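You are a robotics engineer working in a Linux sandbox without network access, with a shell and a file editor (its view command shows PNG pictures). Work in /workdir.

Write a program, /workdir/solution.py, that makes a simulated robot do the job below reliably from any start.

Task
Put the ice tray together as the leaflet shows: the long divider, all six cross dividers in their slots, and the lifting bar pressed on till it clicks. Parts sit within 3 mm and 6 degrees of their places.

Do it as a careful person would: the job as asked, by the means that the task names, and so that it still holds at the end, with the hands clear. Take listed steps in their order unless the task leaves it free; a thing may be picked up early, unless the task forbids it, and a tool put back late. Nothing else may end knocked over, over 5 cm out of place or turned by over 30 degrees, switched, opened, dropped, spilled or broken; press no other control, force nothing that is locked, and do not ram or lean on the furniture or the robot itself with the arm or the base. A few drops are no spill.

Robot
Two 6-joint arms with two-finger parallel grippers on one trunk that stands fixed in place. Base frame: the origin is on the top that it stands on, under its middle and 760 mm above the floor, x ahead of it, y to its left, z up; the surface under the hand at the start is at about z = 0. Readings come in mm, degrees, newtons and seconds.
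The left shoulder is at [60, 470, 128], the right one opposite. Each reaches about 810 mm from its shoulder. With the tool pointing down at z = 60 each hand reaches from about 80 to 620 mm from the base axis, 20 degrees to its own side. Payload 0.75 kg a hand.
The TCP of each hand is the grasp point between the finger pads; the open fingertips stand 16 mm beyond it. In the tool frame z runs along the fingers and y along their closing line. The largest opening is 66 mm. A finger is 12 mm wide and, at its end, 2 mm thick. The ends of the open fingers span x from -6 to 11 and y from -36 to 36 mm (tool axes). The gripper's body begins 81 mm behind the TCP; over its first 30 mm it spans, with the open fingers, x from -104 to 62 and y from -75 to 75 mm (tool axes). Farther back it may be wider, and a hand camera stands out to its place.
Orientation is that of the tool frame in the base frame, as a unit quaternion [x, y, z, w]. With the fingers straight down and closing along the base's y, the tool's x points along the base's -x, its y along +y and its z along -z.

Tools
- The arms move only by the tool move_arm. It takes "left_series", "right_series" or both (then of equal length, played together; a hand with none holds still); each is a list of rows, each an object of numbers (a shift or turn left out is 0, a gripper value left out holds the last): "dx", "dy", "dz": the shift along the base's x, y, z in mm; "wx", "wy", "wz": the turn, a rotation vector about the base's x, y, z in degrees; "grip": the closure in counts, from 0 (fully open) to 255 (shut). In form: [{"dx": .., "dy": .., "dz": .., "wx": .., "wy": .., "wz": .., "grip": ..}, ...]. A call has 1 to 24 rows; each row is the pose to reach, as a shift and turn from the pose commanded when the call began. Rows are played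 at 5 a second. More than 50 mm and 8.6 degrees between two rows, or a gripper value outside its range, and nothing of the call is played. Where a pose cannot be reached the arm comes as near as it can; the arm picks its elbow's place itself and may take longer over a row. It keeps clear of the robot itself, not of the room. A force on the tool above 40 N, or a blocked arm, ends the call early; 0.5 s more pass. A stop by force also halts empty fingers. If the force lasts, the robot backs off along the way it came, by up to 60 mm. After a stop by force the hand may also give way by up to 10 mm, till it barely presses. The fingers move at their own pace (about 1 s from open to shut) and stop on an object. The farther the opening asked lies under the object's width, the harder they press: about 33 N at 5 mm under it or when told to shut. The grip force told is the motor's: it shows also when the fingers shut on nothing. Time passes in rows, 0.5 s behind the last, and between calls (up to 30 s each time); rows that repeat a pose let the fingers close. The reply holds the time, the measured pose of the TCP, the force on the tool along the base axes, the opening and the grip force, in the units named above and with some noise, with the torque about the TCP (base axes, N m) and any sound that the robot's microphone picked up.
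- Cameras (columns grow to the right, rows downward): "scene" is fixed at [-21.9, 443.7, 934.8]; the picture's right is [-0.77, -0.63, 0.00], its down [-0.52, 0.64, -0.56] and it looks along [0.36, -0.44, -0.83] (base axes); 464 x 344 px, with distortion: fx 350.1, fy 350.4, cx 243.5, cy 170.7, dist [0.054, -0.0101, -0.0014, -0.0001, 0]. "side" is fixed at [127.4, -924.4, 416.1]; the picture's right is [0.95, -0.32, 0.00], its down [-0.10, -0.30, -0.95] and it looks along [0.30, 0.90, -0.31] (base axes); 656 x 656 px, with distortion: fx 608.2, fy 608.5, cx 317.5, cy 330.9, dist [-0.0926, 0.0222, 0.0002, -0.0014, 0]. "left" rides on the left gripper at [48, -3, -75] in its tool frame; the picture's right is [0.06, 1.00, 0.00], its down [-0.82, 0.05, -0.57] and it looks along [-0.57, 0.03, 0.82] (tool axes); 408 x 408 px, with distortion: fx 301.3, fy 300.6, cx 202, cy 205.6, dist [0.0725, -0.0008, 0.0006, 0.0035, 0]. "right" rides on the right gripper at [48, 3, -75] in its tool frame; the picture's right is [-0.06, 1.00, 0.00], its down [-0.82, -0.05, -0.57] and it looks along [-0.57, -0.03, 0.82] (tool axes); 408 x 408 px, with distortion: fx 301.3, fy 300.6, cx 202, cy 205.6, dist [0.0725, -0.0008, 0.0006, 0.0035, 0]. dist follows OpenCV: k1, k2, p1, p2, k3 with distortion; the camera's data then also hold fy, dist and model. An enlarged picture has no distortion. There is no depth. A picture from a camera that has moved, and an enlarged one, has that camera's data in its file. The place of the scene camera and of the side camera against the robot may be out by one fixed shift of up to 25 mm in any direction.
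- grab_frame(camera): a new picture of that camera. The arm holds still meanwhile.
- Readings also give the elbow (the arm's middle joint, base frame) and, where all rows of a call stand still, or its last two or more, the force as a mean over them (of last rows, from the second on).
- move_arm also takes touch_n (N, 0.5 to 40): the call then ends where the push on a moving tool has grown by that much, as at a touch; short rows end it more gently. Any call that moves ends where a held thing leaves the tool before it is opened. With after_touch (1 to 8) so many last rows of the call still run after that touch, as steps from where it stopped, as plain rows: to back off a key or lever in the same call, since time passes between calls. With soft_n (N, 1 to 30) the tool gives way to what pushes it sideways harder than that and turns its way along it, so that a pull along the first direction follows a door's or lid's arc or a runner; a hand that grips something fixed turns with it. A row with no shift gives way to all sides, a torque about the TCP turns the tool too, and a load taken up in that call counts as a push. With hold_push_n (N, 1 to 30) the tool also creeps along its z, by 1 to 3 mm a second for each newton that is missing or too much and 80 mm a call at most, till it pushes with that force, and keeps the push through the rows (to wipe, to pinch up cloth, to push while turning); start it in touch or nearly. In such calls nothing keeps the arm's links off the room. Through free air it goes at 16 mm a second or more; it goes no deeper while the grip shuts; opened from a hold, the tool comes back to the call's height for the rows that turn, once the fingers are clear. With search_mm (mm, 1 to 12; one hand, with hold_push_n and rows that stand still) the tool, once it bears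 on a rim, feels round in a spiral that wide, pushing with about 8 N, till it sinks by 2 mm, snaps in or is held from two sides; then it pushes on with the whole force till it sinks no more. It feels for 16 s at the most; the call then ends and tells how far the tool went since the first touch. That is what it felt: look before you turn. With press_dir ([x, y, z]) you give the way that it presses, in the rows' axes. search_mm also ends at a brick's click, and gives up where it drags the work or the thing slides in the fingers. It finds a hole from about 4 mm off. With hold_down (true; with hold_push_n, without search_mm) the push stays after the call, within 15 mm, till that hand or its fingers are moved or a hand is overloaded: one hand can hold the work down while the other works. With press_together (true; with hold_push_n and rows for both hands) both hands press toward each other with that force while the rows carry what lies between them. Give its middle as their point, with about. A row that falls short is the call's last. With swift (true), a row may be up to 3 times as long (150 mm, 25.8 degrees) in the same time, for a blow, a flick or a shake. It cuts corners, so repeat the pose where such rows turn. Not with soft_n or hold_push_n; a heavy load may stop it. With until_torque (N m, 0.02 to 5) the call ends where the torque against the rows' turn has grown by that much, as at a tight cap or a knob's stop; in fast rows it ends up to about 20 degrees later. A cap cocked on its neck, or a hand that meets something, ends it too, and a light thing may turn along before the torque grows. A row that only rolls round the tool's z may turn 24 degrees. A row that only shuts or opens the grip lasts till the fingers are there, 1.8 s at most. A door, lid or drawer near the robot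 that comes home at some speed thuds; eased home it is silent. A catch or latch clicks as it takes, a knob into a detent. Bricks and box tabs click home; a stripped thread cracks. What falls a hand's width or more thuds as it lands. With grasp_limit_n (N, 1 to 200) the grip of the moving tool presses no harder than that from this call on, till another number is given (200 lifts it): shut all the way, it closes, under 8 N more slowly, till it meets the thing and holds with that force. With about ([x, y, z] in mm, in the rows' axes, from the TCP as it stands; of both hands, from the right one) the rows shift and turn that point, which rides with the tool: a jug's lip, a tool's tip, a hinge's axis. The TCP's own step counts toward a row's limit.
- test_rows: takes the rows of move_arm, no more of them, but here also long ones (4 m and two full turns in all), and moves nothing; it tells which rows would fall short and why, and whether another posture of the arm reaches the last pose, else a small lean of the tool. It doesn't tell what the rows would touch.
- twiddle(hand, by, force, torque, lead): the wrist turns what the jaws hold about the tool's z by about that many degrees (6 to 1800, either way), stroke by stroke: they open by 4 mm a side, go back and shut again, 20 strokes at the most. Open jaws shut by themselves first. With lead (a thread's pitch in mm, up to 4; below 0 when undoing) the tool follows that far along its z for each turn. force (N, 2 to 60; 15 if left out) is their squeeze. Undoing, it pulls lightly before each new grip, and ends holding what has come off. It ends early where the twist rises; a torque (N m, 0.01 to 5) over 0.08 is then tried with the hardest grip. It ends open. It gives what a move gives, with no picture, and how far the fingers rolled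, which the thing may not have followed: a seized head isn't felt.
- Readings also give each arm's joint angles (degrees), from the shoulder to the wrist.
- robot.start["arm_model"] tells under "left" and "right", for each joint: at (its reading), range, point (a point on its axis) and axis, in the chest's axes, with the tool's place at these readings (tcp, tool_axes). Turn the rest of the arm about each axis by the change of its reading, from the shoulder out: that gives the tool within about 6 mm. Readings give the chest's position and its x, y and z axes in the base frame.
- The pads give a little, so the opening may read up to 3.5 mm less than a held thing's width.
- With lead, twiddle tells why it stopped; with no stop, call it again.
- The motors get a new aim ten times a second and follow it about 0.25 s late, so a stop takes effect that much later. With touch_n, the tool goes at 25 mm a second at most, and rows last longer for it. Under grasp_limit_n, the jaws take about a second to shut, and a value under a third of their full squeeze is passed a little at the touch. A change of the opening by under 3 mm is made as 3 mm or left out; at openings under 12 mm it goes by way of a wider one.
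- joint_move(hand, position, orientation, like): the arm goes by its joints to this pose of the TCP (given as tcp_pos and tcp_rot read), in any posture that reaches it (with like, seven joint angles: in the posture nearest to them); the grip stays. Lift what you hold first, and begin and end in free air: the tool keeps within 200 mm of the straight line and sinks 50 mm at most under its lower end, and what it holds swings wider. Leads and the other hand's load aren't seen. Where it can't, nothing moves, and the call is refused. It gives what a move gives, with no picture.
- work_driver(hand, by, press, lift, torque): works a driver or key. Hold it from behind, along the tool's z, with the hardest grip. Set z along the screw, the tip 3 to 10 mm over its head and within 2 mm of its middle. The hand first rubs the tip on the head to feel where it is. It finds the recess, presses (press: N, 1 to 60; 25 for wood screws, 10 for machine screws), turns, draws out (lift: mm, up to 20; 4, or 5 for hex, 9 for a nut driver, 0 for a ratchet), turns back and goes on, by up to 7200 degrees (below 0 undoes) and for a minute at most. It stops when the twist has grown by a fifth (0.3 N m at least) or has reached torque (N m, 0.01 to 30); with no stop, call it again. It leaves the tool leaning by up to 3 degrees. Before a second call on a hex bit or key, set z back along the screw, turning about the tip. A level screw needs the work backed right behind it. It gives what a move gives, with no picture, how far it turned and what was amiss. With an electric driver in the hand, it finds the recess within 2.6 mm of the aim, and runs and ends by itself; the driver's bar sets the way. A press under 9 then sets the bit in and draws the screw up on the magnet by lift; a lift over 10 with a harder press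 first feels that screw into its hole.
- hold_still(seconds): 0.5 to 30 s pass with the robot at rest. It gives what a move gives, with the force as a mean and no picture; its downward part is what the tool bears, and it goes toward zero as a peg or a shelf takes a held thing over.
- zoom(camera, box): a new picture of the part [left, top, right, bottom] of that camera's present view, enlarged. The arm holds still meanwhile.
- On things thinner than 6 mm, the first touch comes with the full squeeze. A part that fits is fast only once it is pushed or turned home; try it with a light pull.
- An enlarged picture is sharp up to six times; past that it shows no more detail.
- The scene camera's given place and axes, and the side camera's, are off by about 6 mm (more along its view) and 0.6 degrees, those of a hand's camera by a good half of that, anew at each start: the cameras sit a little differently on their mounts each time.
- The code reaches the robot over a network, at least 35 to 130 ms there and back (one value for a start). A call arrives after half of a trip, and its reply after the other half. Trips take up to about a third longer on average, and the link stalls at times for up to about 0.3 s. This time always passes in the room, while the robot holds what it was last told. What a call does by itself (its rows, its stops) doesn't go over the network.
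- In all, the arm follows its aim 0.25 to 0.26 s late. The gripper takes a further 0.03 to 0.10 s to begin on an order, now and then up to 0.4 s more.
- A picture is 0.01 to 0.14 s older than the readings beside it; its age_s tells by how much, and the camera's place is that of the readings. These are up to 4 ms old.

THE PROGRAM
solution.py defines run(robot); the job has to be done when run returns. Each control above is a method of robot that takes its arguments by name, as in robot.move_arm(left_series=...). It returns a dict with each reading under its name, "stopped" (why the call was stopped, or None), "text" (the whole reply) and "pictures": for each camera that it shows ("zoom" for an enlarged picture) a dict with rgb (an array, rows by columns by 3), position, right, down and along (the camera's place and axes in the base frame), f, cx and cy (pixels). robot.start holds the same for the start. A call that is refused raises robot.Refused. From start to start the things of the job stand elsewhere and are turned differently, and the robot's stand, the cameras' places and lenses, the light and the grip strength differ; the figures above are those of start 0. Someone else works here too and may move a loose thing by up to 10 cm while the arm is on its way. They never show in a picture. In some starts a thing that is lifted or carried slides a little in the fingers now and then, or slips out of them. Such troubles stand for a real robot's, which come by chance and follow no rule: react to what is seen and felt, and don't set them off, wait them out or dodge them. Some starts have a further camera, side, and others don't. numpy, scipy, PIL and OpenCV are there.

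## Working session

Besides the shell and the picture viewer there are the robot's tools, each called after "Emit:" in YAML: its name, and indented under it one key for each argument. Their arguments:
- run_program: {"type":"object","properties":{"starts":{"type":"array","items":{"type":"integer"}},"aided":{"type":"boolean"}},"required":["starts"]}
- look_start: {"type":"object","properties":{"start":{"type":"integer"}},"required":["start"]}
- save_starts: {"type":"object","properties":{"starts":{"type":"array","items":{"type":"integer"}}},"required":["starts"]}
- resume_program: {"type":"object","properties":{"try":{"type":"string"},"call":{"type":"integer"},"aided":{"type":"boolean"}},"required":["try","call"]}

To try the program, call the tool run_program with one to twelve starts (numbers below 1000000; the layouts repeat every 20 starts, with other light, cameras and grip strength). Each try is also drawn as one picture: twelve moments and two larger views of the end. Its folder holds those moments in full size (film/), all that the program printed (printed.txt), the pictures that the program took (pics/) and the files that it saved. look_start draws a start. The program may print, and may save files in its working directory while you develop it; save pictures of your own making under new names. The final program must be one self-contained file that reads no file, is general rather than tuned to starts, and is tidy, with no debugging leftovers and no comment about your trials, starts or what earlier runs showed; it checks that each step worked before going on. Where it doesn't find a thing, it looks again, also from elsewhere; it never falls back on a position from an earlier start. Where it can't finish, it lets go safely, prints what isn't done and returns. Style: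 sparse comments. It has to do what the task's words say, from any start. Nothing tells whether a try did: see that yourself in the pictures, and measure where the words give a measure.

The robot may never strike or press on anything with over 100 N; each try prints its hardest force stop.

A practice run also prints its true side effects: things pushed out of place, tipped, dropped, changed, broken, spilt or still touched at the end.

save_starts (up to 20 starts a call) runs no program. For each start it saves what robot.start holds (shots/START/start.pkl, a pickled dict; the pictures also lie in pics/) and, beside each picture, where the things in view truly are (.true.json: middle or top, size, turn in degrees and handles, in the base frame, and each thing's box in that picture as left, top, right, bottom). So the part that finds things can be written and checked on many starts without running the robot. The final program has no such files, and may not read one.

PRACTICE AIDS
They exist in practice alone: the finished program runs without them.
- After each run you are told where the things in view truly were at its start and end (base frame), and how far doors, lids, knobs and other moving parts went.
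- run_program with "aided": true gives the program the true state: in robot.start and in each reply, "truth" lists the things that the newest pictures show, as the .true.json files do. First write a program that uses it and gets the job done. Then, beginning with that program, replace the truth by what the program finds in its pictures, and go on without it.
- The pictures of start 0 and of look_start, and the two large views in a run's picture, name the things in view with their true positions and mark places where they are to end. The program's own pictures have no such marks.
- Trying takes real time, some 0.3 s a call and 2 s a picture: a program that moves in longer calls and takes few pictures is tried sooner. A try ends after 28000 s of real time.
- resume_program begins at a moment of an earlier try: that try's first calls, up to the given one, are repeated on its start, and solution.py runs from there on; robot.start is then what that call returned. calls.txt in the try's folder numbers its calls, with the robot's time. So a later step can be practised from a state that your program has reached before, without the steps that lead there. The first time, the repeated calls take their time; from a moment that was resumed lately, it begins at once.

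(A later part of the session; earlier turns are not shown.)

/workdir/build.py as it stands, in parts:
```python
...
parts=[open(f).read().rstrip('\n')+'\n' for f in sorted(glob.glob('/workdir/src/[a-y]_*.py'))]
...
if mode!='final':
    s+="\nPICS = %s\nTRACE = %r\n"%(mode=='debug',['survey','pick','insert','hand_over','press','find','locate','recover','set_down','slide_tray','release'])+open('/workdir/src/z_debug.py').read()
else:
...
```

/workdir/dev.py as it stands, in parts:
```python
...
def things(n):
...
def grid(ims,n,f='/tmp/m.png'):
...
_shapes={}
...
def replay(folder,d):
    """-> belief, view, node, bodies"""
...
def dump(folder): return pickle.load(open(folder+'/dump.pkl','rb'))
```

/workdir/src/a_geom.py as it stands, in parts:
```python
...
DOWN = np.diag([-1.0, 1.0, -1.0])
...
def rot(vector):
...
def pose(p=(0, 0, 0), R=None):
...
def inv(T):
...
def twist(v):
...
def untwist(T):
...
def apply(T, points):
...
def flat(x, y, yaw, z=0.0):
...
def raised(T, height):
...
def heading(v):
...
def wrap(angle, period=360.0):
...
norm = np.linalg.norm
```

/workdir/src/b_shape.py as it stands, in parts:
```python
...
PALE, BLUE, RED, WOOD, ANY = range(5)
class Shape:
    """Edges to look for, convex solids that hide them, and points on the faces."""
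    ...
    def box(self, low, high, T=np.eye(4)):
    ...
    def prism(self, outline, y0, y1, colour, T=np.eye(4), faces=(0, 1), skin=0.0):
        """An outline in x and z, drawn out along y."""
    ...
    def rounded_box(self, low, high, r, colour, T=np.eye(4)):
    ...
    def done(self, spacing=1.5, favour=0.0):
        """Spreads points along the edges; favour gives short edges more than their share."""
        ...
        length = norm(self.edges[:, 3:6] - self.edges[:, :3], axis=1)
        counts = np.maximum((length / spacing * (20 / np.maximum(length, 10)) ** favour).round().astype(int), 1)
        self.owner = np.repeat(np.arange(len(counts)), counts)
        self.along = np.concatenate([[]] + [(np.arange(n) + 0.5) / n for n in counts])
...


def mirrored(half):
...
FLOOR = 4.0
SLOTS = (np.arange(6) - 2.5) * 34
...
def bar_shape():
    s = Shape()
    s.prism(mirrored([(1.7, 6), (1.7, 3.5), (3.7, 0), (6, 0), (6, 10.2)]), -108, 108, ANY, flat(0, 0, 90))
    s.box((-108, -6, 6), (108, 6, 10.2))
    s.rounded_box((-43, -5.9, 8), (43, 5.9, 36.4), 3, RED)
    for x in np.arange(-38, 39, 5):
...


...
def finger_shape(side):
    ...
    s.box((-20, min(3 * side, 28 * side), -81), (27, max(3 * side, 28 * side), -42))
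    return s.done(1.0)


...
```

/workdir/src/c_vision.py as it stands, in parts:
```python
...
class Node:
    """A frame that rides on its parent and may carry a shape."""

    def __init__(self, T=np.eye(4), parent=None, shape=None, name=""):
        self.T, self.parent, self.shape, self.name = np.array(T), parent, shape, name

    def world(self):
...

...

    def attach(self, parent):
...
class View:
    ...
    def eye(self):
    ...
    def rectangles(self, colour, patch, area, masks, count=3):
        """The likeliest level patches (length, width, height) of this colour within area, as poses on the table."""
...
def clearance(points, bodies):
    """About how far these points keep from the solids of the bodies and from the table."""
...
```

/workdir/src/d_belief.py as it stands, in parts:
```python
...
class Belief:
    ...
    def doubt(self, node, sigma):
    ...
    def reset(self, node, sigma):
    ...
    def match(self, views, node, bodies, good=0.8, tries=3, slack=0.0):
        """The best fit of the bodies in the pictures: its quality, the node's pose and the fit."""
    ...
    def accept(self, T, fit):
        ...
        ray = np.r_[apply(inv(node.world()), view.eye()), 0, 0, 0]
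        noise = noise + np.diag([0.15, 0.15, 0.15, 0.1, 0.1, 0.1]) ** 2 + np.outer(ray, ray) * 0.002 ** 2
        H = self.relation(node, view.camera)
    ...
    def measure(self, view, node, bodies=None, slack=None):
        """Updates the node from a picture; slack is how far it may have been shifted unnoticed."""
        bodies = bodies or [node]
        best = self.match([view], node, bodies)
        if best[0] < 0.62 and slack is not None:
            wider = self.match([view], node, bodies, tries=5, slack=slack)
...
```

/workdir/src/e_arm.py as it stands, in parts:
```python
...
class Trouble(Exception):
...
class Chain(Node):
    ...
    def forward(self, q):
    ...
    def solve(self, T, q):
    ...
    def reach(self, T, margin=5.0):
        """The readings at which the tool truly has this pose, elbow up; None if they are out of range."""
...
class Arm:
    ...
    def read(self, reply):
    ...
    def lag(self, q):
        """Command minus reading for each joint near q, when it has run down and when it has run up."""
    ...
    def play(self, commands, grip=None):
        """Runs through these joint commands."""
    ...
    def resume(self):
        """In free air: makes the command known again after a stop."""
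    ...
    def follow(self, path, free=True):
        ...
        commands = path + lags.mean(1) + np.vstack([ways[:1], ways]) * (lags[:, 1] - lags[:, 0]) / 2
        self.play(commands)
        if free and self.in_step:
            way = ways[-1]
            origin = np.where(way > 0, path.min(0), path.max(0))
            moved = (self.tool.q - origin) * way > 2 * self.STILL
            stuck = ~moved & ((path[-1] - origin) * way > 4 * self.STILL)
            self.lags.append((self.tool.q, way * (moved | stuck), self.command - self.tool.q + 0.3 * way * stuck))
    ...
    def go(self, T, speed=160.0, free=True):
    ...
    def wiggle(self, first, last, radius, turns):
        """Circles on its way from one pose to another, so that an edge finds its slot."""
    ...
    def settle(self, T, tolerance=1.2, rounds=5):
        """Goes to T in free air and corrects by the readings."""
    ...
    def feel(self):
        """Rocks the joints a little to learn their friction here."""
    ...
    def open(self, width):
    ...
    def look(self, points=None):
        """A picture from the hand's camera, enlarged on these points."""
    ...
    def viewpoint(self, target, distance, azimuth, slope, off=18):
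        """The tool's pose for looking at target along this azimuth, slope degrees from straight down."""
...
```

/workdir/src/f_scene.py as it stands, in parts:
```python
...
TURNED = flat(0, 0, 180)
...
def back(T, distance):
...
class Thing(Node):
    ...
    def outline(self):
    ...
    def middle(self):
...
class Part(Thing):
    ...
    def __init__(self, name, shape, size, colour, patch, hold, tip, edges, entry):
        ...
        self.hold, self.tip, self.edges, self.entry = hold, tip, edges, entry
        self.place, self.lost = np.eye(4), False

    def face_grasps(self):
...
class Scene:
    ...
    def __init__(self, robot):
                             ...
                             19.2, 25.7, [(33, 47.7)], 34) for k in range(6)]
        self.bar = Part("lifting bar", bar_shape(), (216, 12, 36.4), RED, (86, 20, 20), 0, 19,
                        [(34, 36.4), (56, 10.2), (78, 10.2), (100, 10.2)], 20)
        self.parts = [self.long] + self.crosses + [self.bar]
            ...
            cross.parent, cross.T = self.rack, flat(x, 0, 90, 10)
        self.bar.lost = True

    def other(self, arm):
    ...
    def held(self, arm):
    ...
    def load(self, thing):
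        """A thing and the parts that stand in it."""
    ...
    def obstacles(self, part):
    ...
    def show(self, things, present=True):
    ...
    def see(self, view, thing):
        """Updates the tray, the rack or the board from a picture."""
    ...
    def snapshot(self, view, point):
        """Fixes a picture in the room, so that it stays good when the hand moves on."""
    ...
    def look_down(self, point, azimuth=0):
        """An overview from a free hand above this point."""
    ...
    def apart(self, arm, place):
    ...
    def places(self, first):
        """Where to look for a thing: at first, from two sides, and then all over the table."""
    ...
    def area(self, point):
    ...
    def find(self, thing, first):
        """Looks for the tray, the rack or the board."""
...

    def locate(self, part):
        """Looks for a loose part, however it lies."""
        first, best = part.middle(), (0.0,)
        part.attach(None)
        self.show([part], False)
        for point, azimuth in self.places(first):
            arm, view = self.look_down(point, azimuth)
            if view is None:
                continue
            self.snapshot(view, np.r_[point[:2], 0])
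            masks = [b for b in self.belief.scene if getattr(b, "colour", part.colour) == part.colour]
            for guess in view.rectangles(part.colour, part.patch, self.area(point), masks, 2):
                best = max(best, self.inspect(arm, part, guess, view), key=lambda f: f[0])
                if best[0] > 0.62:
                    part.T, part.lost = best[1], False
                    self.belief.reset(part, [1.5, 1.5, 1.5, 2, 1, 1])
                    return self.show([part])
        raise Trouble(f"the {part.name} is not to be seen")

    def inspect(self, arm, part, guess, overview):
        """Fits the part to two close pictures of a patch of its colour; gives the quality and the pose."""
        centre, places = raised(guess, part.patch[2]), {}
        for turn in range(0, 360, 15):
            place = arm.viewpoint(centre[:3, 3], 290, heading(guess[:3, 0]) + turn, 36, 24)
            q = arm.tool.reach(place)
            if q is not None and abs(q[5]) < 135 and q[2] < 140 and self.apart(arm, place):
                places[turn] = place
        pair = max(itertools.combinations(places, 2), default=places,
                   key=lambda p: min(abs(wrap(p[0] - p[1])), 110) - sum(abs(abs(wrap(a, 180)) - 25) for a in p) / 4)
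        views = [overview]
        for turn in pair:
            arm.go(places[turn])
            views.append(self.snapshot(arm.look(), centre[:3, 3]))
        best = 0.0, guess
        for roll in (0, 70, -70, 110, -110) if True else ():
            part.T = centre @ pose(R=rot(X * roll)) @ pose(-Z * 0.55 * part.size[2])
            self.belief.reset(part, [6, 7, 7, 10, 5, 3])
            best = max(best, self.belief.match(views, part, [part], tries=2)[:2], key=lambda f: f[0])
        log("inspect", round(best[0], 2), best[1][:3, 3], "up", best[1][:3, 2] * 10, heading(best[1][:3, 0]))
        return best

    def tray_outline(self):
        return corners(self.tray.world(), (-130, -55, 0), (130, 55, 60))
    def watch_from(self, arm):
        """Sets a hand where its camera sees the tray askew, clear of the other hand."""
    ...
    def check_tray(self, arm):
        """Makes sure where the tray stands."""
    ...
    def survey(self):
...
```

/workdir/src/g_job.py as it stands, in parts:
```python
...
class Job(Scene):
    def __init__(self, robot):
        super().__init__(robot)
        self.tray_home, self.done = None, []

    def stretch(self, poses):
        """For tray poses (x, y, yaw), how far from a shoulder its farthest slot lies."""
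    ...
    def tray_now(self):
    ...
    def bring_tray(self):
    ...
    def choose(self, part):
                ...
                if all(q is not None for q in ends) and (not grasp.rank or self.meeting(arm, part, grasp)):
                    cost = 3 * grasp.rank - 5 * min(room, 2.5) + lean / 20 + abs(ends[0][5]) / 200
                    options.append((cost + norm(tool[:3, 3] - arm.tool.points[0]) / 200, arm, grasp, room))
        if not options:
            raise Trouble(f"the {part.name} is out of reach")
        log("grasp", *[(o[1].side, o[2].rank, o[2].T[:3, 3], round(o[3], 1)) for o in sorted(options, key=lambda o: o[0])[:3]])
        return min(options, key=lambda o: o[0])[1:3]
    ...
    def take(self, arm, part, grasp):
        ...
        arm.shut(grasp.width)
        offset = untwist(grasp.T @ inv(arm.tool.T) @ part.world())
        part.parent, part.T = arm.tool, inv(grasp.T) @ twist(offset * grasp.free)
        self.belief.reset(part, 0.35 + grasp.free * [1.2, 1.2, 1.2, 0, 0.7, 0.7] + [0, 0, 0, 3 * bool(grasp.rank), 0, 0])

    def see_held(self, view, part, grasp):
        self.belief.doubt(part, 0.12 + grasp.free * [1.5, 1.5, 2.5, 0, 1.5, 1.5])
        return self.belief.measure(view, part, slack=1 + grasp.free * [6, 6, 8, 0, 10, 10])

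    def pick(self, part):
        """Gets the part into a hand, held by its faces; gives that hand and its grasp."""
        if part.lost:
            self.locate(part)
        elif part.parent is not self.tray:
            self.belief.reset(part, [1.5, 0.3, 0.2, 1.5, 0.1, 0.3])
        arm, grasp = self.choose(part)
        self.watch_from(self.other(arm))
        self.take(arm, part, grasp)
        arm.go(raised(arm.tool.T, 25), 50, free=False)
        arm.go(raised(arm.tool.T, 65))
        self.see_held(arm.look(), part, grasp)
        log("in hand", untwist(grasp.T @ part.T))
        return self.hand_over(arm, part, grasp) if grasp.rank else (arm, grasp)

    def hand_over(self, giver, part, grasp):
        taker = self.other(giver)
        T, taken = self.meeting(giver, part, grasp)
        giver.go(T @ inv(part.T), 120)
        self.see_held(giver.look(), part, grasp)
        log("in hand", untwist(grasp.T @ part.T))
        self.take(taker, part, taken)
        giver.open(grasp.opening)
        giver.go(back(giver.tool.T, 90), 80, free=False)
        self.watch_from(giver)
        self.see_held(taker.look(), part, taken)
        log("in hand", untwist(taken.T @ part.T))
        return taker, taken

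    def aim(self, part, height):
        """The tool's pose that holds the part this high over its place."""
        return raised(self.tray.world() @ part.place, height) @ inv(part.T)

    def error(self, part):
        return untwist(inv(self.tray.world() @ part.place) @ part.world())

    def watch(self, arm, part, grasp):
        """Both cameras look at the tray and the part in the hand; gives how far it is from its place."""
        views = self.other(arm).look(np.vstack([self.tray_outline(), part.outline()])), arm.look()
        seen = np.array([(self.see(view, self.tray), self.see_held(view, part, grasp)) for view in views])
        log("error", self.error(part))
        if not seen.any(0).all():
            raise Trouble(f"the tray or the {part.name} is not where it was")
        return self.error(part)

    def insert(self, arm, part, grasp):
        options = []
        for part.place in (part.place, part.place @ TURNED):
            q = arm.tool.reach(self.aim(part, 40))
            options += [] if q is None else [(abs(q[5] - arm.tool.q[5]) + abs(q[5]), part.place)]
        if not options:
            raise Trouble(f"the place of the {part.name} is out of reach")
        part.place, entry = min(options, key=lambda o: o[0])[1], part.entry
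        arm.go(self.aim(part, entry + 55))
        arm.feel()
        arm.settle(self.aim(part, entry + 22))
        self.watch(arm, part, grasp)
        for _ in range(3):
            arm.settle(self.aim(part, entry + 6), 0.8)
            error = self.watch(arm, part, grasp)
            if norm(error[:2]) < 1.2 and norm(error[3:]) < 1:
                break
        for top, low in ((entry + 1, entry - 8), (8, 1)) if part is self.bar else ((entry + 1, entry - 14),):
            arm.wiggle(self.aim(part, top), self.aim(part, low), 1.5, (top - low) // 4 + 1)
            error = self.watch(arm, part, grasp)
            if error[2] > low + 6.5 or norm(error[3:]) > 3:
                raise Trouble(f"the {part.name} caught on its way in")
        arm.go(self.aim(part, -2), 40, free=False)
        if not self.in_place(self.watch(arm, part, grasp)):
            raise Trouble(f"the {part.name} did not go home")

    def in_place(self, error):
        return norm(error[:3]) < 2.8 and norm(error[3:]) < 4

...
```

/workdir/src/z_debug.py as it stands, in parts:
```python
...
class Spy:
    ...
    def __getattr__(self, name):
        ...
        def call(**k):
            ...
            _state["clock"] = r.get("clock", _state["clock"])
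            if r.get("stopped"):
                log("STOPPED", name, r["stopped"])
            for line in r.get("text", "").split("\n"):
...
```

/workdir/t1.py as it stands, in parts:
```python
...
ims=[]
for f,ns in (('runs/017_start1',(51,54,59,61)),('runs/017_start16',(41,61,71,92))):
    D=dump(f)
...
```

```bash
cd /workdir && python3 - <<'E'
def sub(f,a,b,n=1):
    s=open(f).read(); assert s.count(a)>=1,(f,a); open(f,'w').write(s.replace(a,b) if n==0 else s.replace(a,b,n))
f='src/b_shape.py'
sub(f,"""        counts = np.maximum((length / spacing * (20 / np.maximum(length, 10)) ** favour).round().astype(int), 1)
""","""        share = (20 / np.maximum(length, 10)) ** favour * np.where(self.edges[:, 11] == ANY, 0.4, 1)
        counts = np.maximum((length / spacing * share).round().astype(int), 1)
""")
sub(f,"return s.done(1.0)","return s.done(0.4)")
E
cat > t4.py <<'E'
exec(open('dev.py').read())
import sys
def variant(hw,top,r,L,plate):
    s = Shape()
    s.prism(mirrored([(1.7, 6), (1.7, 3.5), (3.7, 0), (6, 0), (6, plate)]), -108, 108, ANY, flat(0, 0, 90))
    s.box((-108, -6, 6), (108, 6, plate))
    s.rounded_box((-L, -hw, 8), (L, hw, top), r, RED)
    for x in np.arange(-38, 39, 5):
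        s.skin += [(x, 5.9 * k, z, RED, *Y * k) for k in (1, -1) for z in (15, 20, 26, 32)] + [(x, 0, 36.4, RED, *Z)]
    return s.done(1.2, 0.55)
items=[]
for f,ns in (('runs/017_start16',(82,84,86,88,90,92,67,69,74,75)),):
    D=dump(f); items+=[(f,d) for d in D if d['n'] in ns]
D=[d for d in dump('runs/015_start17') if 'bar' in d['name']]; items+=[('runs/015_start17',d) for d in D[-13:-9]]
print([d['n'] for f,d in items])
for p in [(5.9,36.4,3,43,10.2),(6,36,3,43,10),(6,36,2.4,43,10),(6,36,3.6,43,10),(6,36,3,42.5,10),(6,36,3,43.5,10)][int(sys.argv[1])::2]:
    _shapes[('bar',())]=variant(*p); out=[]
    for f,d in items:
        b,view,node,bodies=replay(f,d); b.reset(node,[3,1,3,2,2,1])
        q,T,fit=b.match([view],node,bodies,tries=1); out.append(np.r_[q*10,untwist(inv(d['node'])@T)[[0,2]]])
    o=np.array(out); print(p,'q',o[:,0].mean().round(2)); print('  x',o[:,1]); print('  z',o[:,2])
E
python3 t4.py 0 > /tmp/a & python3 t4.py 1 > /tmp/b; wait; cat /tmp/a /tmp/b
```

```text
[67, 69, 74, 75, 82, 84, 86, 88, 90, 92, 105, 107, 109, 111]
(5.9, 36.4, 3, 43, 10.2) q 8.91
  x [ 1.6  1.  -2.1 -3.3  0.8 -3.   2.1 -3.6 -0.4 -4.  -0.1 -6.8 -0.4 -6.7]
  z [ 0.2  0.  -1.1 -3.2 -1.2 -1.5 -2.7 -1.4 -0.1 -1.7 -3.7 -3.9 -3.2 -4.7]
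(6, 36, 2.4, 43, 10) q 8.84
  x [ 0.9  0.5 -3.9 -6.2  0.9 -4.9  1.7 -5.5 -0.8 -5.8  0.2 -9.  -4.1 -8.8]
  z [ 0.3  0.1 -3.3 -6.3 -1.2 -3.3 -2.2 -3.1  0.3 -3.3 -3.7 -5.6  0.9 -6.2]
(6, 36, 3, 42.5, 10) q 8.55
  x [ 1.   0.7 -3.9 -5.7 -0.1 -4.9  2.  -5.4 -0.6 -5.4 -0.8 -9.2 -1.  -8.8]
  z [ 0.2  0.2 -2.3 -4.8 -0.2 -2.4 -2.  -2.1  0.7 -2.1 -2.7 -4.8 -2.  -5.5]
[67, 69, 74, 75, 82, 84, 86, 88, 90, 92, 105, 107, 109, 111]
(6, 36, 3, 43, 10) q 8.91
  x [ 0.9  0.4 -3.5 -5.   0.4 -4.6  1.6 -5.3 -0.8 -5.5  0.1 -8.8 -0.8 -8.5]
  z [ 0.3  0.1 -2.4 -4.6 -0.7 -2.6 -2.  -2.6  0.5 -2.6 -3.6 -5.  -2.2 -5.6]
(6, 36, 3.6, 43, 10) q 8.91
  x [ 1.1  0.6 -3.4 -4.7 -0.  -4.6  1.7 -5.1 -0.8 -5.4 -0.9 -8.5 -0.3 -8.2]
  z [ 0.3  0.2 -1.8 -3.9 -0.2 -2.2 -1.8 -2.   0.9 -2.1 -2.5 -4.4 -2.7 -5. ]
(6, 36, 3, 43.5, 10) q 9.02
  x [ 0.7  0.4 -3.3 -4.6  0.8 -4.   1.5 -4.7 -0.8 -5.1 -0.2 -8.1 -3.1 -7.5]
  z [ 0.2  0.2 -2.7 -4.7 -1.  -2.5 -2.  -2.6  0.3 -2.7 -3.3 -4.9 -0.1 -5.3]
```

```bash
cd /workdir && sed -i 's/^for p in \[.*\]\[int/for p in [(5.7,36.2,3,43.5,10.1),(5.5,36,2.4,43.5,10.1),(5.7,36,3,44,10.1),(6,36,5,44,10.1),(5.5,36.2,1.5,44,10.1),(5.75,36.2,2,43.5,10.1)][int/' t4.py; python3 t4.py 0 > /tmp/a & python3 t4.py 1 > /tmp/b; wait; cat /tmp/a /tmp/b; python3 - <<'E'
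exec(open('/workdir/dev.py').read())
f='runs/017_start16'; D=dump(f); ims=[]
for n in (69,75,84):
    d=[x for x in D if x['n']==n][0]; b,view,node,bodies=replay(f,d)
    ims.append(cv2.resize((255*(view.rgb[...,::-1]/255.)**.6).astype(np.uint8),None,fx=1.3,fy=1.3,interpolation=cv2.INTER_CUBIC))
grid(ims,3)
E
```

```text
[67, 69, 74, 75, 82, 84, 86, 88, 90, 92, 105, 107, 109, 111]
(5.7, 36.2, 3, 43.5, 10.1) q 8.88
  x [ 1.   0.6  1.9  0.6  0.8  0.4  1.6  0.1 -0.8  0.4 -0.2 -3.5 -0.3 -3.4]
  z [ 0.2  0.1  3.2  0.9 -1.   1.3 -2.2  1.7  0.3  2.  -3.4 -1.6 -3.2 -2.4]
(5.7, 36, 3, 44, 10.1) q 8.95
  x [ 0.6  0.3  2.3  1.   0.5  0.8  1.3  0.8  0.6 -2.  -0.2 -3.4 -0.4 -2.9]
  z [ 0.3  0.1  3.3  0.9 -0.7  1.4 -1.8  2.1 -0.9 -0.4 -3.2 -1.7 -2.8 -2.2]
(5.5, 36.2, 1.5, 44, 10.1) q 8.73
  x [ 1.2  1.1  2.9  2.4  1.8  1.5  2.6  1.   2.7  0.6 -0.2 -0.3 -0.5  0.1]
  z [ 0.  -0.1  2.6  1.1 -2.3  0.7 -3.7  0.9 -3.4  0.7 -2.8 -0.6 -2.2 -1.3]
[67, 69, 74, 75, 82, 84, 86, 88, 90, 92, 105, 107, 109, 111]
(5.5, 36, 2.4, 43.5, 10.1) q 8.74
  x [ 0.9  0.4  2.8  2.   0.6  3.5  1.6  3.  -0.8  0.2 -0.3 -0.8 -1.1 -0. ]
  z [ 0.2  0.1  4.   2.1 -0.9  4.  -2.2  4.3  0.3  1.7 -3.3  0.3 -2.1 -0. ]
(6, 36, 5, 44, 10.1) q 8.96
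  x [ 0.7  0.3 -2.3 -3.3 -0.3 -3.   0.9 -3.1 -1.4 -3.  -0.5 -7.2 -0.2 -6.8]
  z [ 0.4  0.2 -0.7 -2.5  0.3 -0.8 -0.9 -0.3  1.5  0.  -2.6 -3.4 -2.5 -4. ]
(5.75, 36.2, 2, 43.5, 10.1) q 8.93
  x [ 1.3  0.9 -1.1 -1.9  1.5 -2.6  2.2 -3.2 -0.  -3.6  0.6 -6.5 -2.7 -5.7]
  z [ 0.2 -0.  -1.1 -2.7 -1.9 -2.2 -3.1 -2.  -0.8 -2.3 -4.3 -4.5 -0.5 -4.8]
```

View /tmp/m.png

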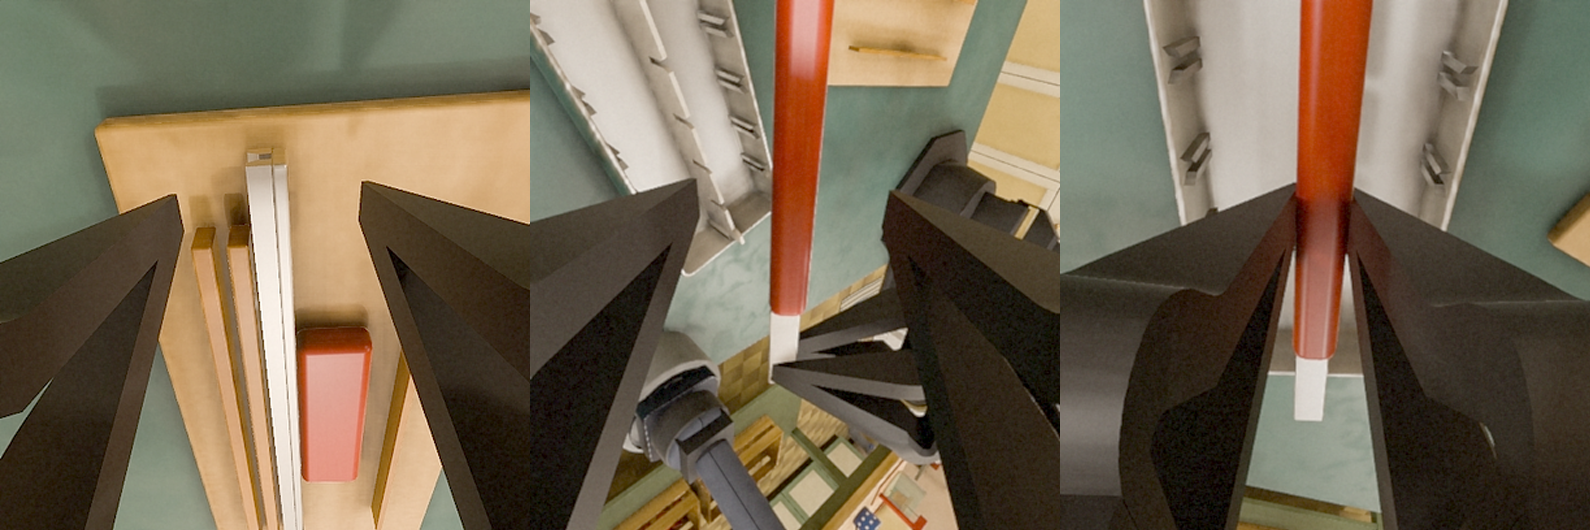

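```bash
cd /workdir && python3 - <<'E'
def sub(f,a,b,n=1):
    s=open(f).read(); assert s.count(a)>=1,(f,a); open(f,'w').write(s.replace(a,b) if n==0 else s.replace(a,b,n))
def between(f,a,b,new):
    s=open(f).read(); i=s.index(a); j=s.index(b,i) if b else len(s); open(f,'w').write(s[:i]+new+s[j:])
f='src/b_shape.py'
sub(f,"(6, 10.2)]","(6, 10.1)]"); sub(f,"(108, 6, 10.2)","(108, 6, 10.1)")
sub(f,"s.rounded_box((-43, -5.9, 8), (43, 5.9, 36.4), 3, RED)","s.rounded_box((-43.7, -5.7, 8), (43.7, 5.7, 36), 3, RED)")
sub(f,"(x, 5.9 * k, z","(x, 5.7 * k, z"); sub(f,"(x, 0, 36.4, RED","(x, 0, 36, RED")
sub('src/c_vision.py','''    """A frame that rides on its parent and may carry a shape."""
''','''    """A frame that rides on its parent and may carry a shape."""
    depth_error = 0.002  # the share of its distance by which one picture may misjudge it
''')
f='src/d_belief.py'
sub(f,"np.outer(ray, ray) * 0.002 ** 2","np.outer(ray, ray) * node.depth_error ** 2")
sub(f,"best = self.match([view], node, bodies)\n","best = self.match([view], node, bodies, 0.8 if len(bodies) > 1 else 0.87)\n")
f='src/e_arm.py'
sub(f,"""        self.play(commands)
        if free and self.in_step:
""","""        self.play(commands)
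        if free and norm(self.tool.forward(self.tool.q)[:3, 3] - self.tool.forward(path[-1])[:3, 3]) > 30:
            self.command, self.in_step = self.tool.q + self.lag(self.tool.q).mean(0), False
            raise Trouble(f"the {self.side} arm fell short")
        if free and self.in_step:
""")
f='src/f_scene.py'
sub(f,"(216, 12, 36.4), RED","(216, 12, 36), RED"); sub(f,"[(34, 36.4), (56, 10.2), (78, 10.2), (100, 10.2)]","[(34, 36), (58, 10), (78, 10), (100, 10)]")
sub(f,"        self.place, self.lost = np.eye(4), False\n","        self.place, self.home, self.grasp, self.lost = np.eye(4), None, None, False\n")
sub(f,"""        self.bar.lost = True
""","""        for part in self.parts[:-1]:
            part.home = part.parent, part.T
        self.bar.lost, self.bar.depth_error = True, 0.015
""")
between(f,"    def locate(","    def tray_outline(",'''    def locate(self, part):
        """Looks for a loose part: in its holder, in its slot, or lying anywhere."""
        first = part.middle()
        part.attach(None)
        self.show([part], False)
        slots = [(self.tray, part.place)] + [part.home] * bool(part.home)
        slots = [(holder, T) for holder, T in slots if norm((holder.world() @ T)[:2, 3] - first[:2]) < 70]
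        for point, azimuth in self.places(first):
            arm, view = self.look_down(point, azimuth)
            if view is None:
                continue
            self.snapshot(view, np.r_[point[:2], 0])
            guesses = [([raised(holder.world() @ T, z) for z in (0, 12, 26)], [4, 0.7, 4, 3, 5, 1]) for holder, T in slots]
            masks = [b for b in self.belief.scene if getattr(b, "colour", part.colour) == part.colour]
            for patch in view.rectangles(part.colour, part.patch, self.area(point), masks, 2):
                centre = raised(patch, part.patch[2])
                guesses.append(([centre @ pose(R=rot(X * roll)) @ pose(-Z * 0.55 * part.size[2])
                                 for roll in (0, 70, -70, 110, -110)], [6, 7, 7, 10, 8, 3]))
            slots = []
            for poses, sigma in guesses:
                quality, T = self.inspect(arm, part, poses, sigma, view)
                if quality > 0.52:
                    part.T, part.lost = T, False
                    self.belief.reset(part, [2, 2, 2, 3, 1.5, 1])
                    return self.show([part])
        part.T = pose(first)
        raise Trouble(f"the {part.name} is not to be seen")

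    def inspect(self, arm, part, poses, sigma, overview):
        """Tries these poses of the part on two close pictures; gives the best quality and pose."""
        part.T, places = poses[0], {}
        centre = part.middle()
        for turn in range(0, 360, 15):
            place = arm.viewpoint(centre, 290, heading(part.T[:3, 0]) + turn, 36, 24)
            q = arm.tool.reach(place)
            if q is not None and abs(q[5]) < 135 and q[2] < 140 and self.apart(arm, place):
                places[turn] = place
        pair = max(itertools.combinations(places, 2), default=places,
                   key=lambda p: min(abs(wrap(p[0] - p[1])), 110) - sum(abs(abs(wrap(a, 180)) - 25) for a in p) / 4)
        views, found = [overview], []
        for turn in pair:
            arm.go(places[turn])
            views.append(self.snapshot(arm.look(), centre))
        for part.T in poses:
            self.belief.reset(part, sigma)
            found.append(self.belief.match(views, part, [part], tries=2)[:2])
        log("inspect", [round(f[0], 2) for f in found], *[(T[:3, 3], T[:3, 2] * 10) for _, T in [max(found, key=lambda f: f[0])]])
        return max(found, key=lambda f: f[0])

''')
f='src/g_job.py'
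sub(f,"""                    cost = 3 * grasp.rank - 5 * min(room, 2.5) + lean / 20 + abs(ends[0][5]) / 200
                    options.append((cost + norm(tool[:3, 3] - arm.tool.points[0]) / 200, arm, grasp, room))
""","""                    # a tightly folded arm is stiff, a stretched one soft and unsure
                    posture = max(ends[0][2] - 125, 0) / 3 + max(90 - ends[0][2], 0) / 30 + abs(ends[0][5]) / 200
                    cost = 4 * bool(grasp.rank) + grasp.rank - 4 * min(room, 2.5) + lean / 20 + posture
                    options.append((cost, arm, grasp, room, ends[0]))
""")
sub(f,"round(o[3], 1)) for o","round(float(o[3]), 1), o[4].round()) for o")
between(f,"        offset = untwist(grasp.T @ inv(arm.tool.T)","    def aim(",'''        offset = untwist(grasp.T @ inv(arm.tool.T) @ part.world())
        part.parent, part.T, part.grasp = arm.tool, inv(grasp.T) @ twist(offset * grasp.free), grasp
        self.belief.reset(part, 0.35 + grasp.free * [1.2, 1.2, 1.2, 0, 0.7, 0.7] + np.r_[0, 0, 0, 3, 0, 0] * bool(grasp.rank))

    def see_held(self, view, part):
        self.belief.doubt(part, 0.12 + part.grasp.free * [1.5, 1.5, 2.5, 0, 1.5, 1.5])
        return self.belief.measure(view, part, slack=1 + part.grasp.free * [6, 6, 8, 0, 10, 10])

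    def holder(self, part):
        return next((arm for arm in self.arms if part.parent is arm.tool), None)

    def pick(self, part):
        if part.parent in self.fixtures:
            self.belief.reset(part, [1.5, 0.3, 0.2, 1.5, 0.1, 0.3])
        arm, grasp = self.choose(part)
        self.watch_from(self.other(arm))
        self.take(arm, part, grasp)

    def lift(self, part):
        arm = self.holder(part)
        arm.go(raised(arm.tool.T, 25), 50, free=False)
        arm.go(raised(arm.tool.T, 65), free=False)
        self.see_held(arm.look(), part)
        log("in hand", untwist(part.grasp.T @ part.T))

    def hand_over(self, part):
        """Passes a part that is held by its edges to the other hand, which takes it by its faces."""
        giver, grasp = self.holder(part), part.grasp
        T, taken = self.meeting(giver, part, grasp)
        self.watch_from(self.other(giver))
        giver.go(T @ inv(part.T), 120)
        self.see_held(giver.look(), part)
        log("in hand", untwist(part.grasp.T @ part.T))
        self.take(self.other(giver), part, taken)
        giver.open(grasp.opening)
        giver.go(back(giver.tool.T, 90), 80, free=False)
        self.watch_from(giver)
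        self.see_held(self.holder(part).look(), part)
        log("in hand", untwist(part.grasp.T @ part.T))

''')
between(f,"    def error(",None,'''    def error(self, part):
        """How far the part is from its place, which it may take either way round."""
        return min((untwist(inv(self.tray.world() @ part.place @ turn) @ part.world()) for turn in (np.eye(4), TURNED)),
                   key=lambda error: norm(error[3:]))

    def in_place(self, part, height=0.0):
        error = self.error(part)
        return norm(error[:2]) < 2.8 and abs(error[2]) < 2.5 + height and norm(error[3:]) < 4

    def watch(self, part):
        """Both cameras look at the tray and the part in the hand; gives how far it is from its place."""
        arm = self.holder(part)
        views = self.other(arm).look(np.vstack([self.tray_outline(), part.outline()])), arm.look()
        seen = np.array([(self.see(view, self.tray), self.see_held(view, part)) for view in views])
        log("error", self.error(part))
        if not seen.any(0).all():
            raise Trouble(f"the tray or the {part.name} is not where it was")
        return self.error(part)

    def insert(self, part):
        """Carries the part over its slot and threads it in."""
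        arm, entry, options = self.holder(part), part.entry, []
        for part.place in (part.place, part.place @ TURNED):
            q = arm.tool.reach(self.aim(part, 40))
            options += [] if q is None else [(abs(q[5] - arm.tool.q[5]) + abs(q[5]), part.place)]
        if not options:
            raise Trouble(f"the place of the {part.name} is out of reach")
        part.place = min(options, key=lambda o: o[0])[1]
        self.watch_from(self.other(arm))
        arm.go(self.aim(part, entry + 55))
        arm.feel()
        arm.settle(self.aim(part, entry + 22))
        self.watch(part)
        for _ in range(3):
            arm.settle(self.aim(part, entry + 6), 0.8)
            error = self.watch(part)
            if norm(error[:2]) < 1.2 and norm(error[3:]) < 1:
                break
        for top, low in ((entry + 1, entry - 8), (9, 0)) if part is self.bar else ((entry + 1, entry - 14),):
            arm.wiggle(self.aim(part, top), self.aim(part, low), 1.5, (top - low) // 4 + 1)
            error = self.watch(part)
            if error[2] > low + 6.5 or norm(error[3:]) > 3:
                raise Trouble(f"the {part.name} caught on its way in")

    def push_home(self, part):
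        arm = self.holder(part)
        if (part.world()[:3, 0] @ (self.tray.world() @ part.place)[:3, 0]) < 0:
            part.place = part.place @ TURNED
        for depth in (2, 6):
            arm.go(self.aim(part, -depth), 40, free=False)
            self.watch(part)
            if self.in_place(part):
                return
        raise Trouble(f"the {part.name} did not go home")

    def clicked(self):
        return any("snap" in arm.heard for arm in self.arms)

    def press(self, arm):
        """Leans on the bar, harder step by step, till it clicks."""
        rest, start = arm.command, arm.tool.T[2, 3]
        for depth in range(10, 70, 5):
            if self.clicked() or arm.force[2] > 32 or start - arm.tool.T[2, 3] > 12:
                break
            arm.play([arm.tool.solve(raised(arm.tool.forward(rest), -depth), rest)] * 2)
            log("press", depth, arm.force, round(start - arm.tool.T[2, 3], 1), arm.heard)
        arm.play(np.linspace(arm.command, rest, 4)[1:])
        if not self.clicked():
            raise Trouble("the lifting bar did not click")

    def release(self, part):
        arm = self.holder(part)
        arm.open(part.size[1] + 14)
        part.parent, part.T = self.tray, part.place
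        arm.go(raised(arm.tool.T, 30), 60, free=False)
        arm.go(raised(arm.tool.T, 60))
        if self.amiss([part], self.other(arm).look(self.tray_outline()), arm.look()):
            raise Trouble(f"the {part.name} is not in its place")

    def amiss(self, parts, *views):
        """Those of the parts in the tray that the pictures do not show in their places."""
        unseen = list(parts)
        for part in parts:
            self.belief.reset(part, [0.5, 0.5, 2, 1, 1, 0.3])
        for view in views:
            self.see(view, self.tray)
            for part in parts:
                if self.belief.measure(view, part) and part in unseen:
                    unseen.remove(part)
        log("seated", *[(part not in unseen, self.error(part)) for part in parts])
        return [part for part in parts if part in unseen or not self.in_place(part)]

    def set_down(self, part):
        """Lays the part in the hand on a free spot of the table."""
        arm, options = self.holder(part), []
        footprint = np.mgrid[-1:1:21j, -1:1:7j, 5:6].reshape(3, -1).T * [part.size[0] / 2, part.size[2] + 15, 1]
        for x, y, yaw in itertools.product(range(200, 401, 40), range(-400, 401, 40), range(0, 360, 90)):
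            spot = flat(x, y, yaw)
            room = clearance(apply(spot, footprint), self.obstacles(part))
            if room > 4:
                options.append((norm(spot[:3, 3] - part.middle()), spot))
        for _, spot in sorted(options, key=lambda o: o[0]):
            tool = spot @ pose(R=DOWN @ part.grasp.T[:3, :3].T) @ inv(part.T)
            tool = raised(tool, 1 - apply(tool @ inv(arm.tool.T), part.outline())[:, 2].min())
            if all(arm.tool.reach(raised(tool, z)) is not None for z in (0, 90)) and self.apart(arm, tool):
                arm.go(raised(tool, 90))
                arm.go(tool, 60, free=False)
                part.attach(None)
                part.lost = True
                arm.open(part.grasp.opening + 10)
                return arm.go(raised(arm.tool.T, 110), 100, free=False)
        raise Trouble(f"there is no room to put the {part.name} down")

    def withdraw(self):
        """After trouble: empty hands open, and both hands draw back."""
        for arm in sorted(self.arms, key=lambda a: bool(self.held(a))):
            part = self.held(arm)
            if part and arm.gap < max(1.0, part.grasp.width - 4):
                part.attach(None)
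                part.lost, part = True, None
            if not part and arm.gap < 60:
                arm.open(arm.gap + 16)
            low = arm.tool.T[2, 3] < 125
            if low or not (part or self.apart(arm, arm.tool.T)):
                arm.go(raised(arm.tool.T, 140 - arm.tool.T[2, 3]) if part else back(arm.tool.T, 90), 60, free=False)
            arm.resume()
            if not part:
                self.watch_from(arm)

    def recover(self, part, regrip):
        """Takes stock again of the tray and of the part."""
        self.withdraw()
        arm = self.holder(part)
        self.check_tray(self.other(arm) if arm else self.left)
        if arm and (regrip or self.stretch(self.tray_now()[None])[0] >= 562):
            self.set_down(part)
        self.bring_tray()
        if not self.holder(part):
            if part.home and part.parent is part.home[0]:
                self.find(part.parent, part.parent.middle())
            part.lost = True

    def fit(self, part):
        """One go at putting the part into its place, from wherever it is now."""
        if part.lost:
            self.locate(part)
            if self.in_place(part) and (part is not self.bar or self.clicked()):
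                part.attach(self.tray)
                return
        in_slot = not self.holder(part) and self.in_place(part, 8)
        if not self.holder(part):
            self.pick(part)
            if not in_slot:
                self.lift(part)
        if part.grasp.rank:
            self.hand_over(part)
        if not in_slot:
            for arm in self.arms:
                arm.heard = ""
            self.insert(part)
        self.push_home(part)
        if part is self.bar:
            self.press(self.holder(part))
        self.release(part)

    def persist(self, step, recover, tries):
        for attempt in range(tries):
            try:
                if attempt:
                    recover(attempt)
                return step()
            except self.troubles as trouble:
                log("TROUBLE", trouble)
                if attempt == tries - 1:
                    raise
                print(f"Trying again: {trouble}.")

    def install(self, part):
        self.persist(lambda: self.fit(part), lambda attempt: self.recover(part, attempt % 3 == 0), 8)
        self.open_steps.remove(part)

    def plan(self):
        """Gives each part its place; the cross dividers go in from one end."""
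        self.long.place, self.bar.place = flat(0, 0, 0, FLOOR), flat(0, 0, 0, 32)
        crosses = sorted(self.crosses, key=lambda c: norm(c.middle() - self.tray.middle()))
        near = np.sign(self.tray.T[0, 0]) * np.sign(wrap(heading(self.tray.T[:3, 0]), 180)) * np.sign(self.rack.T[1, 3])
        for cross, x in zip(crosses, near * SLOTS):
            cross.place = flat(x, 0, 90, FLOOR)
        self.open_steps = [self.long] + crosses + [self.bar]

    def review(self):
        """Looks the fitted parts over from both sides; any that is out of place is to be done again."""
        for arm in self.arms:
            self.watch_from(arm)
        fitted = self.load(self.tray)[1:]
        for part in self.amiss(fitted, *[arm.look(self.tray_outline()) for arm in self.arms])[::-1]:
            part.lost = True
            self.open_steps.insert(0, part)

    def prepare(self):
        self.survey()
        self.check_tray(self.left)
        self.bring_tray()
        self.plan()

    def assemble(self):
        self.persist(self.prepare, lambda _: self.withdraw(), 4)
        while len(self.open_steps) > 1:
            self.install(self.open_steps[0])
        for _ in range(2):
            self.persist(self.review, lambda _: self.withdraw(), 3)
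            for part in list(self.open_steps):
                self.install(part)

    def let_go(self):
        self.withdraw()
        for part in filter(self.holder, self.parts):
            self.set_down(part)
        for arm in self.arms:
            self.watch_from(arm)


def run(robot):
    job = Job(robot)
    try:
        job.assemble()
        job.return_tray()
    except job.troubles as trouble:
        print(f"Giving up: {trouble}.")
    try:
        job.persist(job.let_go, lambda _: None, 3)
    except job.troubles as trouble:
        print(f"The hands may not be clear: {trouble}.")
    if job.open_steps:
        print("Not done: " + ", ".join(part.name for part in job.open_steps) + ".")
    else:
        print("The ice tray is assembled.")
''')
sub(f,"        self.tray_home, self.done = None, []\n","        self.troubles = Trouble, robot.Refused, np.linalg.LinAlgError\n        self.tray_home, self.open_steps = None, list(self.parts)\n")
sub('build.py',"'slide_tray','release']","'slide_tray','release','review','withdraw']")
sub('src/z_debug.py',"""            if r.get("stopped"):
""","""            for side in ("left", "right"):
                if name != "zoom" and norm(r[side + "_contact_force"]) > 17:
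                    log("FORCE", side, np.array(r[side + "_contact_force"]), np.array(r[side + "_tcp_pos"]))
            if r.get("stopped"):
""")
E
python3 build.py nopics; cat > t5.py <<'E'
exec(open('dev.py').read())
def log(*a): print('  ',*a)
class R(Fake): Refused=KeyError
for n in (1,2,3,9,10,11,12,13,14,16,18,19,0):
    t=things(n); j=Job(R(n))
    for node,name in ((j.board,'drying board'),(j.tray,'ice tray')):
        x=t[name][0]; node.T=flat(*x['centre'][:2],x['yaw'])
    j.tray.T=flat(255,-20,20); j.show([j.board,j.tray])
    x=t['lifting bar'][0]
    fs=glob.glob(f'runs/018_start{n}')+glob.glob(f'runs/018_start{n+20}')
    up=max([d for d in dump(fs[0]) if 'bar' in d['name']],key=lambda d:d['q'])['found'][:3,2] if fs else np.array([-1,0,0])
    for s in (1,-1):
        Rm=rot(Z*x['yaw'])@rot(X*s*x['tilt'])
        if Rm[:3,2]@up>0: break
    j.bar.T=pose(x['centre'],Rm)@pose(-Z*18); print(n,x['centre'],x['tilt'])
    try: j.choose(j.bar)
    except Trouble as e: print('  ',e)
E
python3 t5.py | sed 's/array//g; s/ \+/ /g' | cut -c1-190
```

```text
1693 lines
1 [232.0, -356.0, 11.0] 72
 grasp ('right', 4, ([103.2, 13. , 5. ]), 2.6, ([ 67., -5., 142., -27., 38., -2.])) ('right', 1, ([37.2, 13. , 18. ]), 2.6, ([ 55., -15., 152., -26., 35., -15.])) ('right', 3, ([81.2, 13. , 
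2 [226.0, -276.0, 12.0] 100
 grasp ('right', 2, ([-61.2, 13. , 5. ]), 2.4, ([ 58., 5., 127., -13., 47., -3.])) ('right', 3, ([-81.2, 13. , 5. ]), 2.4, ([ 58., 8., 123., -13., 48., -3.])) ('right', 1, ([-37.2, 13. , 18.
3 [231.0, -361.0, 12.0] 70
 grasp ('right', 4, ([103.2, 13. , 5. ]), 2.7, ([ 69., -6., 145., -31., 37., 1.])) ('right', 1, ([37.2, 13. , 18. ]), 2.7, ([ 56., -17., 154., -30., 34., -13.])) ('right', 3, ([81.2, 13. , 5
9 [316.0, -328.0, 13.0] 113
 grasp ('right', 1, ([37.2, 13. , 18. ]), 2.3, ([ 29., 18., 111., 10., 73., -70.])) ('right', 1, ([-30.8, 13. , 18. ]), 2.3, ([ 19., 14., 116., 6., 72., -78.])) ('right', 1, ([-37.2, 13. , 1
10 [306.0, -348.0, 22.0] 69
 grasp ('right', 4, ([-103.2, -13. , 5. ]), 2.9, ([ 55., 0., 135., -30., 36., -13.])) ('right', 3, ([-81.2, -13. , 5. ]), 2.9, ([ 52., -3., 138., -30., 34., -16.])) ('right', 4, ([-96.8, -13
11 [282.0, -388.0, 28.0] 0
 grasp ('right', 0, ([-3.2, 0. , 35. ]), 10.4, ([ 21., -10., 139., -0., 51., -64.])) ('right', 0, ([ 3.2, 0. , 35. ]), 10.4, ([ 20., -11., 140., 0., 51., 114.]))
12 [250.0, -381.0, 16.0] 90
 grasp ('right', 4, ([-103.2, 13. , 5. ]), 2.6, ([ 44., -1., 133., -0., 48., -49.])) ('right', 4, ([-96.8, 13. , 5. ]), 2.6, ([ 43., -2., 134., 0., 48., 130.])) ('right', 1, ([30.8, 13. , 18
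13 [377.0, -364.0, 13.0] 113
 grasp ('right', 1, ([37.2, 13. , 18. ]), 2.3, ([ 20., 24., 100., 8., 78., -73.])) ('right', 1, ([-30.8, 13. , 18. ]), 2.3, ([ 11., 21., 105., 4., 77., -81.])) ('right', 1, ([-37.2, 13. , 18
14 [263.0, -359.0, 28.0] 0
 grasp ('right', 0, ([ 3.2, 0. , 35. ]), 10.4, ([ 29., -11., 140., -0., 51., -73.])) ('right', 0, ([-3.2, 0. , 35. ]), 10.4, ([ 28., -12., 141., 0., 51., 106.]))
16 [300.0, -300.0, 16.0] 90
 grasp ('right', 4, ([96.8, 13. , 5. ]), 6.7, ([ 16., -5., 137., -0., 47., -70.])) ('right', 4, ([103.2, 13. , 5. ]), 6.7, ([ 15., -5., 138., 0., 47., 109.])) ('right', 1, ([-37.2, 13. , 18.
18 [225.0, -285.0, 12.0] 105
 grasp ('right', 4, ([-103.2, 13. , 5. ]), 4.0, ([ 66., 7., 124., -20., 45., -6.])) ('right', 3, ([-81.2, 13. , 5. ]), 4.3, ([ 64., 4., 129., -20., 44., -6.])) ('right', 2, ([-61.2, 13. , 5.
19 [188.0, -371.0, 12.0] 113
 grasp ('right', 4, ([-103.2, 13. , 5. ]), 5.8, ([ 74., -10., 147., -35., 41., 10.])) ('right', 3, ([-81.2, 13. , 5. ]), 5.8, ([ 72., -14., 151., -35., 41., 9.])) ('right', 2, ([-61.2, 13. ,
0 [274.0, -290.0, 34.0] 0
 grasp ('right', 0, ([-3.2, 0. , 35. ]), 16.4, ([ 41., -3., 130., -0., 53., -47.])) ('right', 0, ([ 3.2, 0. , 35. ]), 16.4, ([ 40., -4., 131., 0., 53., 131.]))
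```

```bash
cd /workdir; ls; wc -l src/*.py solution.py; cat build.py
```

```text
big.py
build.py
dev.py
exp
lay.py
lay2.py
m.py
mont.py
old
pics
runs
shots
solution.py
src
start0
t1.py
t2.py
t3.py
t4.py
t5.py
    80 src/a_geom.py
   178 src/b_shape.py
   295 src/c_vision.py
    79 src/d_belief.py
   242 src/e_arm.py
   258 src/f_scene.py
   419 src/g_job.py
   135 src/z_debug.py
  1693 solution.py
  3379 total
import sys,glob
mode=sys.argv[1] if len(sys.argv)>1 else 'debug'
parts=[open(f).read().rstrip('\n')+'\n' for f in sorted(glob.glob('/workdir/src/[a-y]_*.py'))]
s='\n\n'.join(parts)
if mode!='final':
    s+="\nPICS = %s\nTRACE = %r\n"%(mode=='debug',['survey','pick','insert','hand_over','press','find','locate','recover','set_down','slide_tray','release','review','withdraw'])+open('/workdir/src/z_debug.py').read()
else:
    s=''.join(l for l in s.splitlines(True) if not l.strip().startswith('log('))
open('/workdir/solution.py','w').write(s)
compile(s,'solution.py','exec'); print(len(s.splitlines()),'lines')
```

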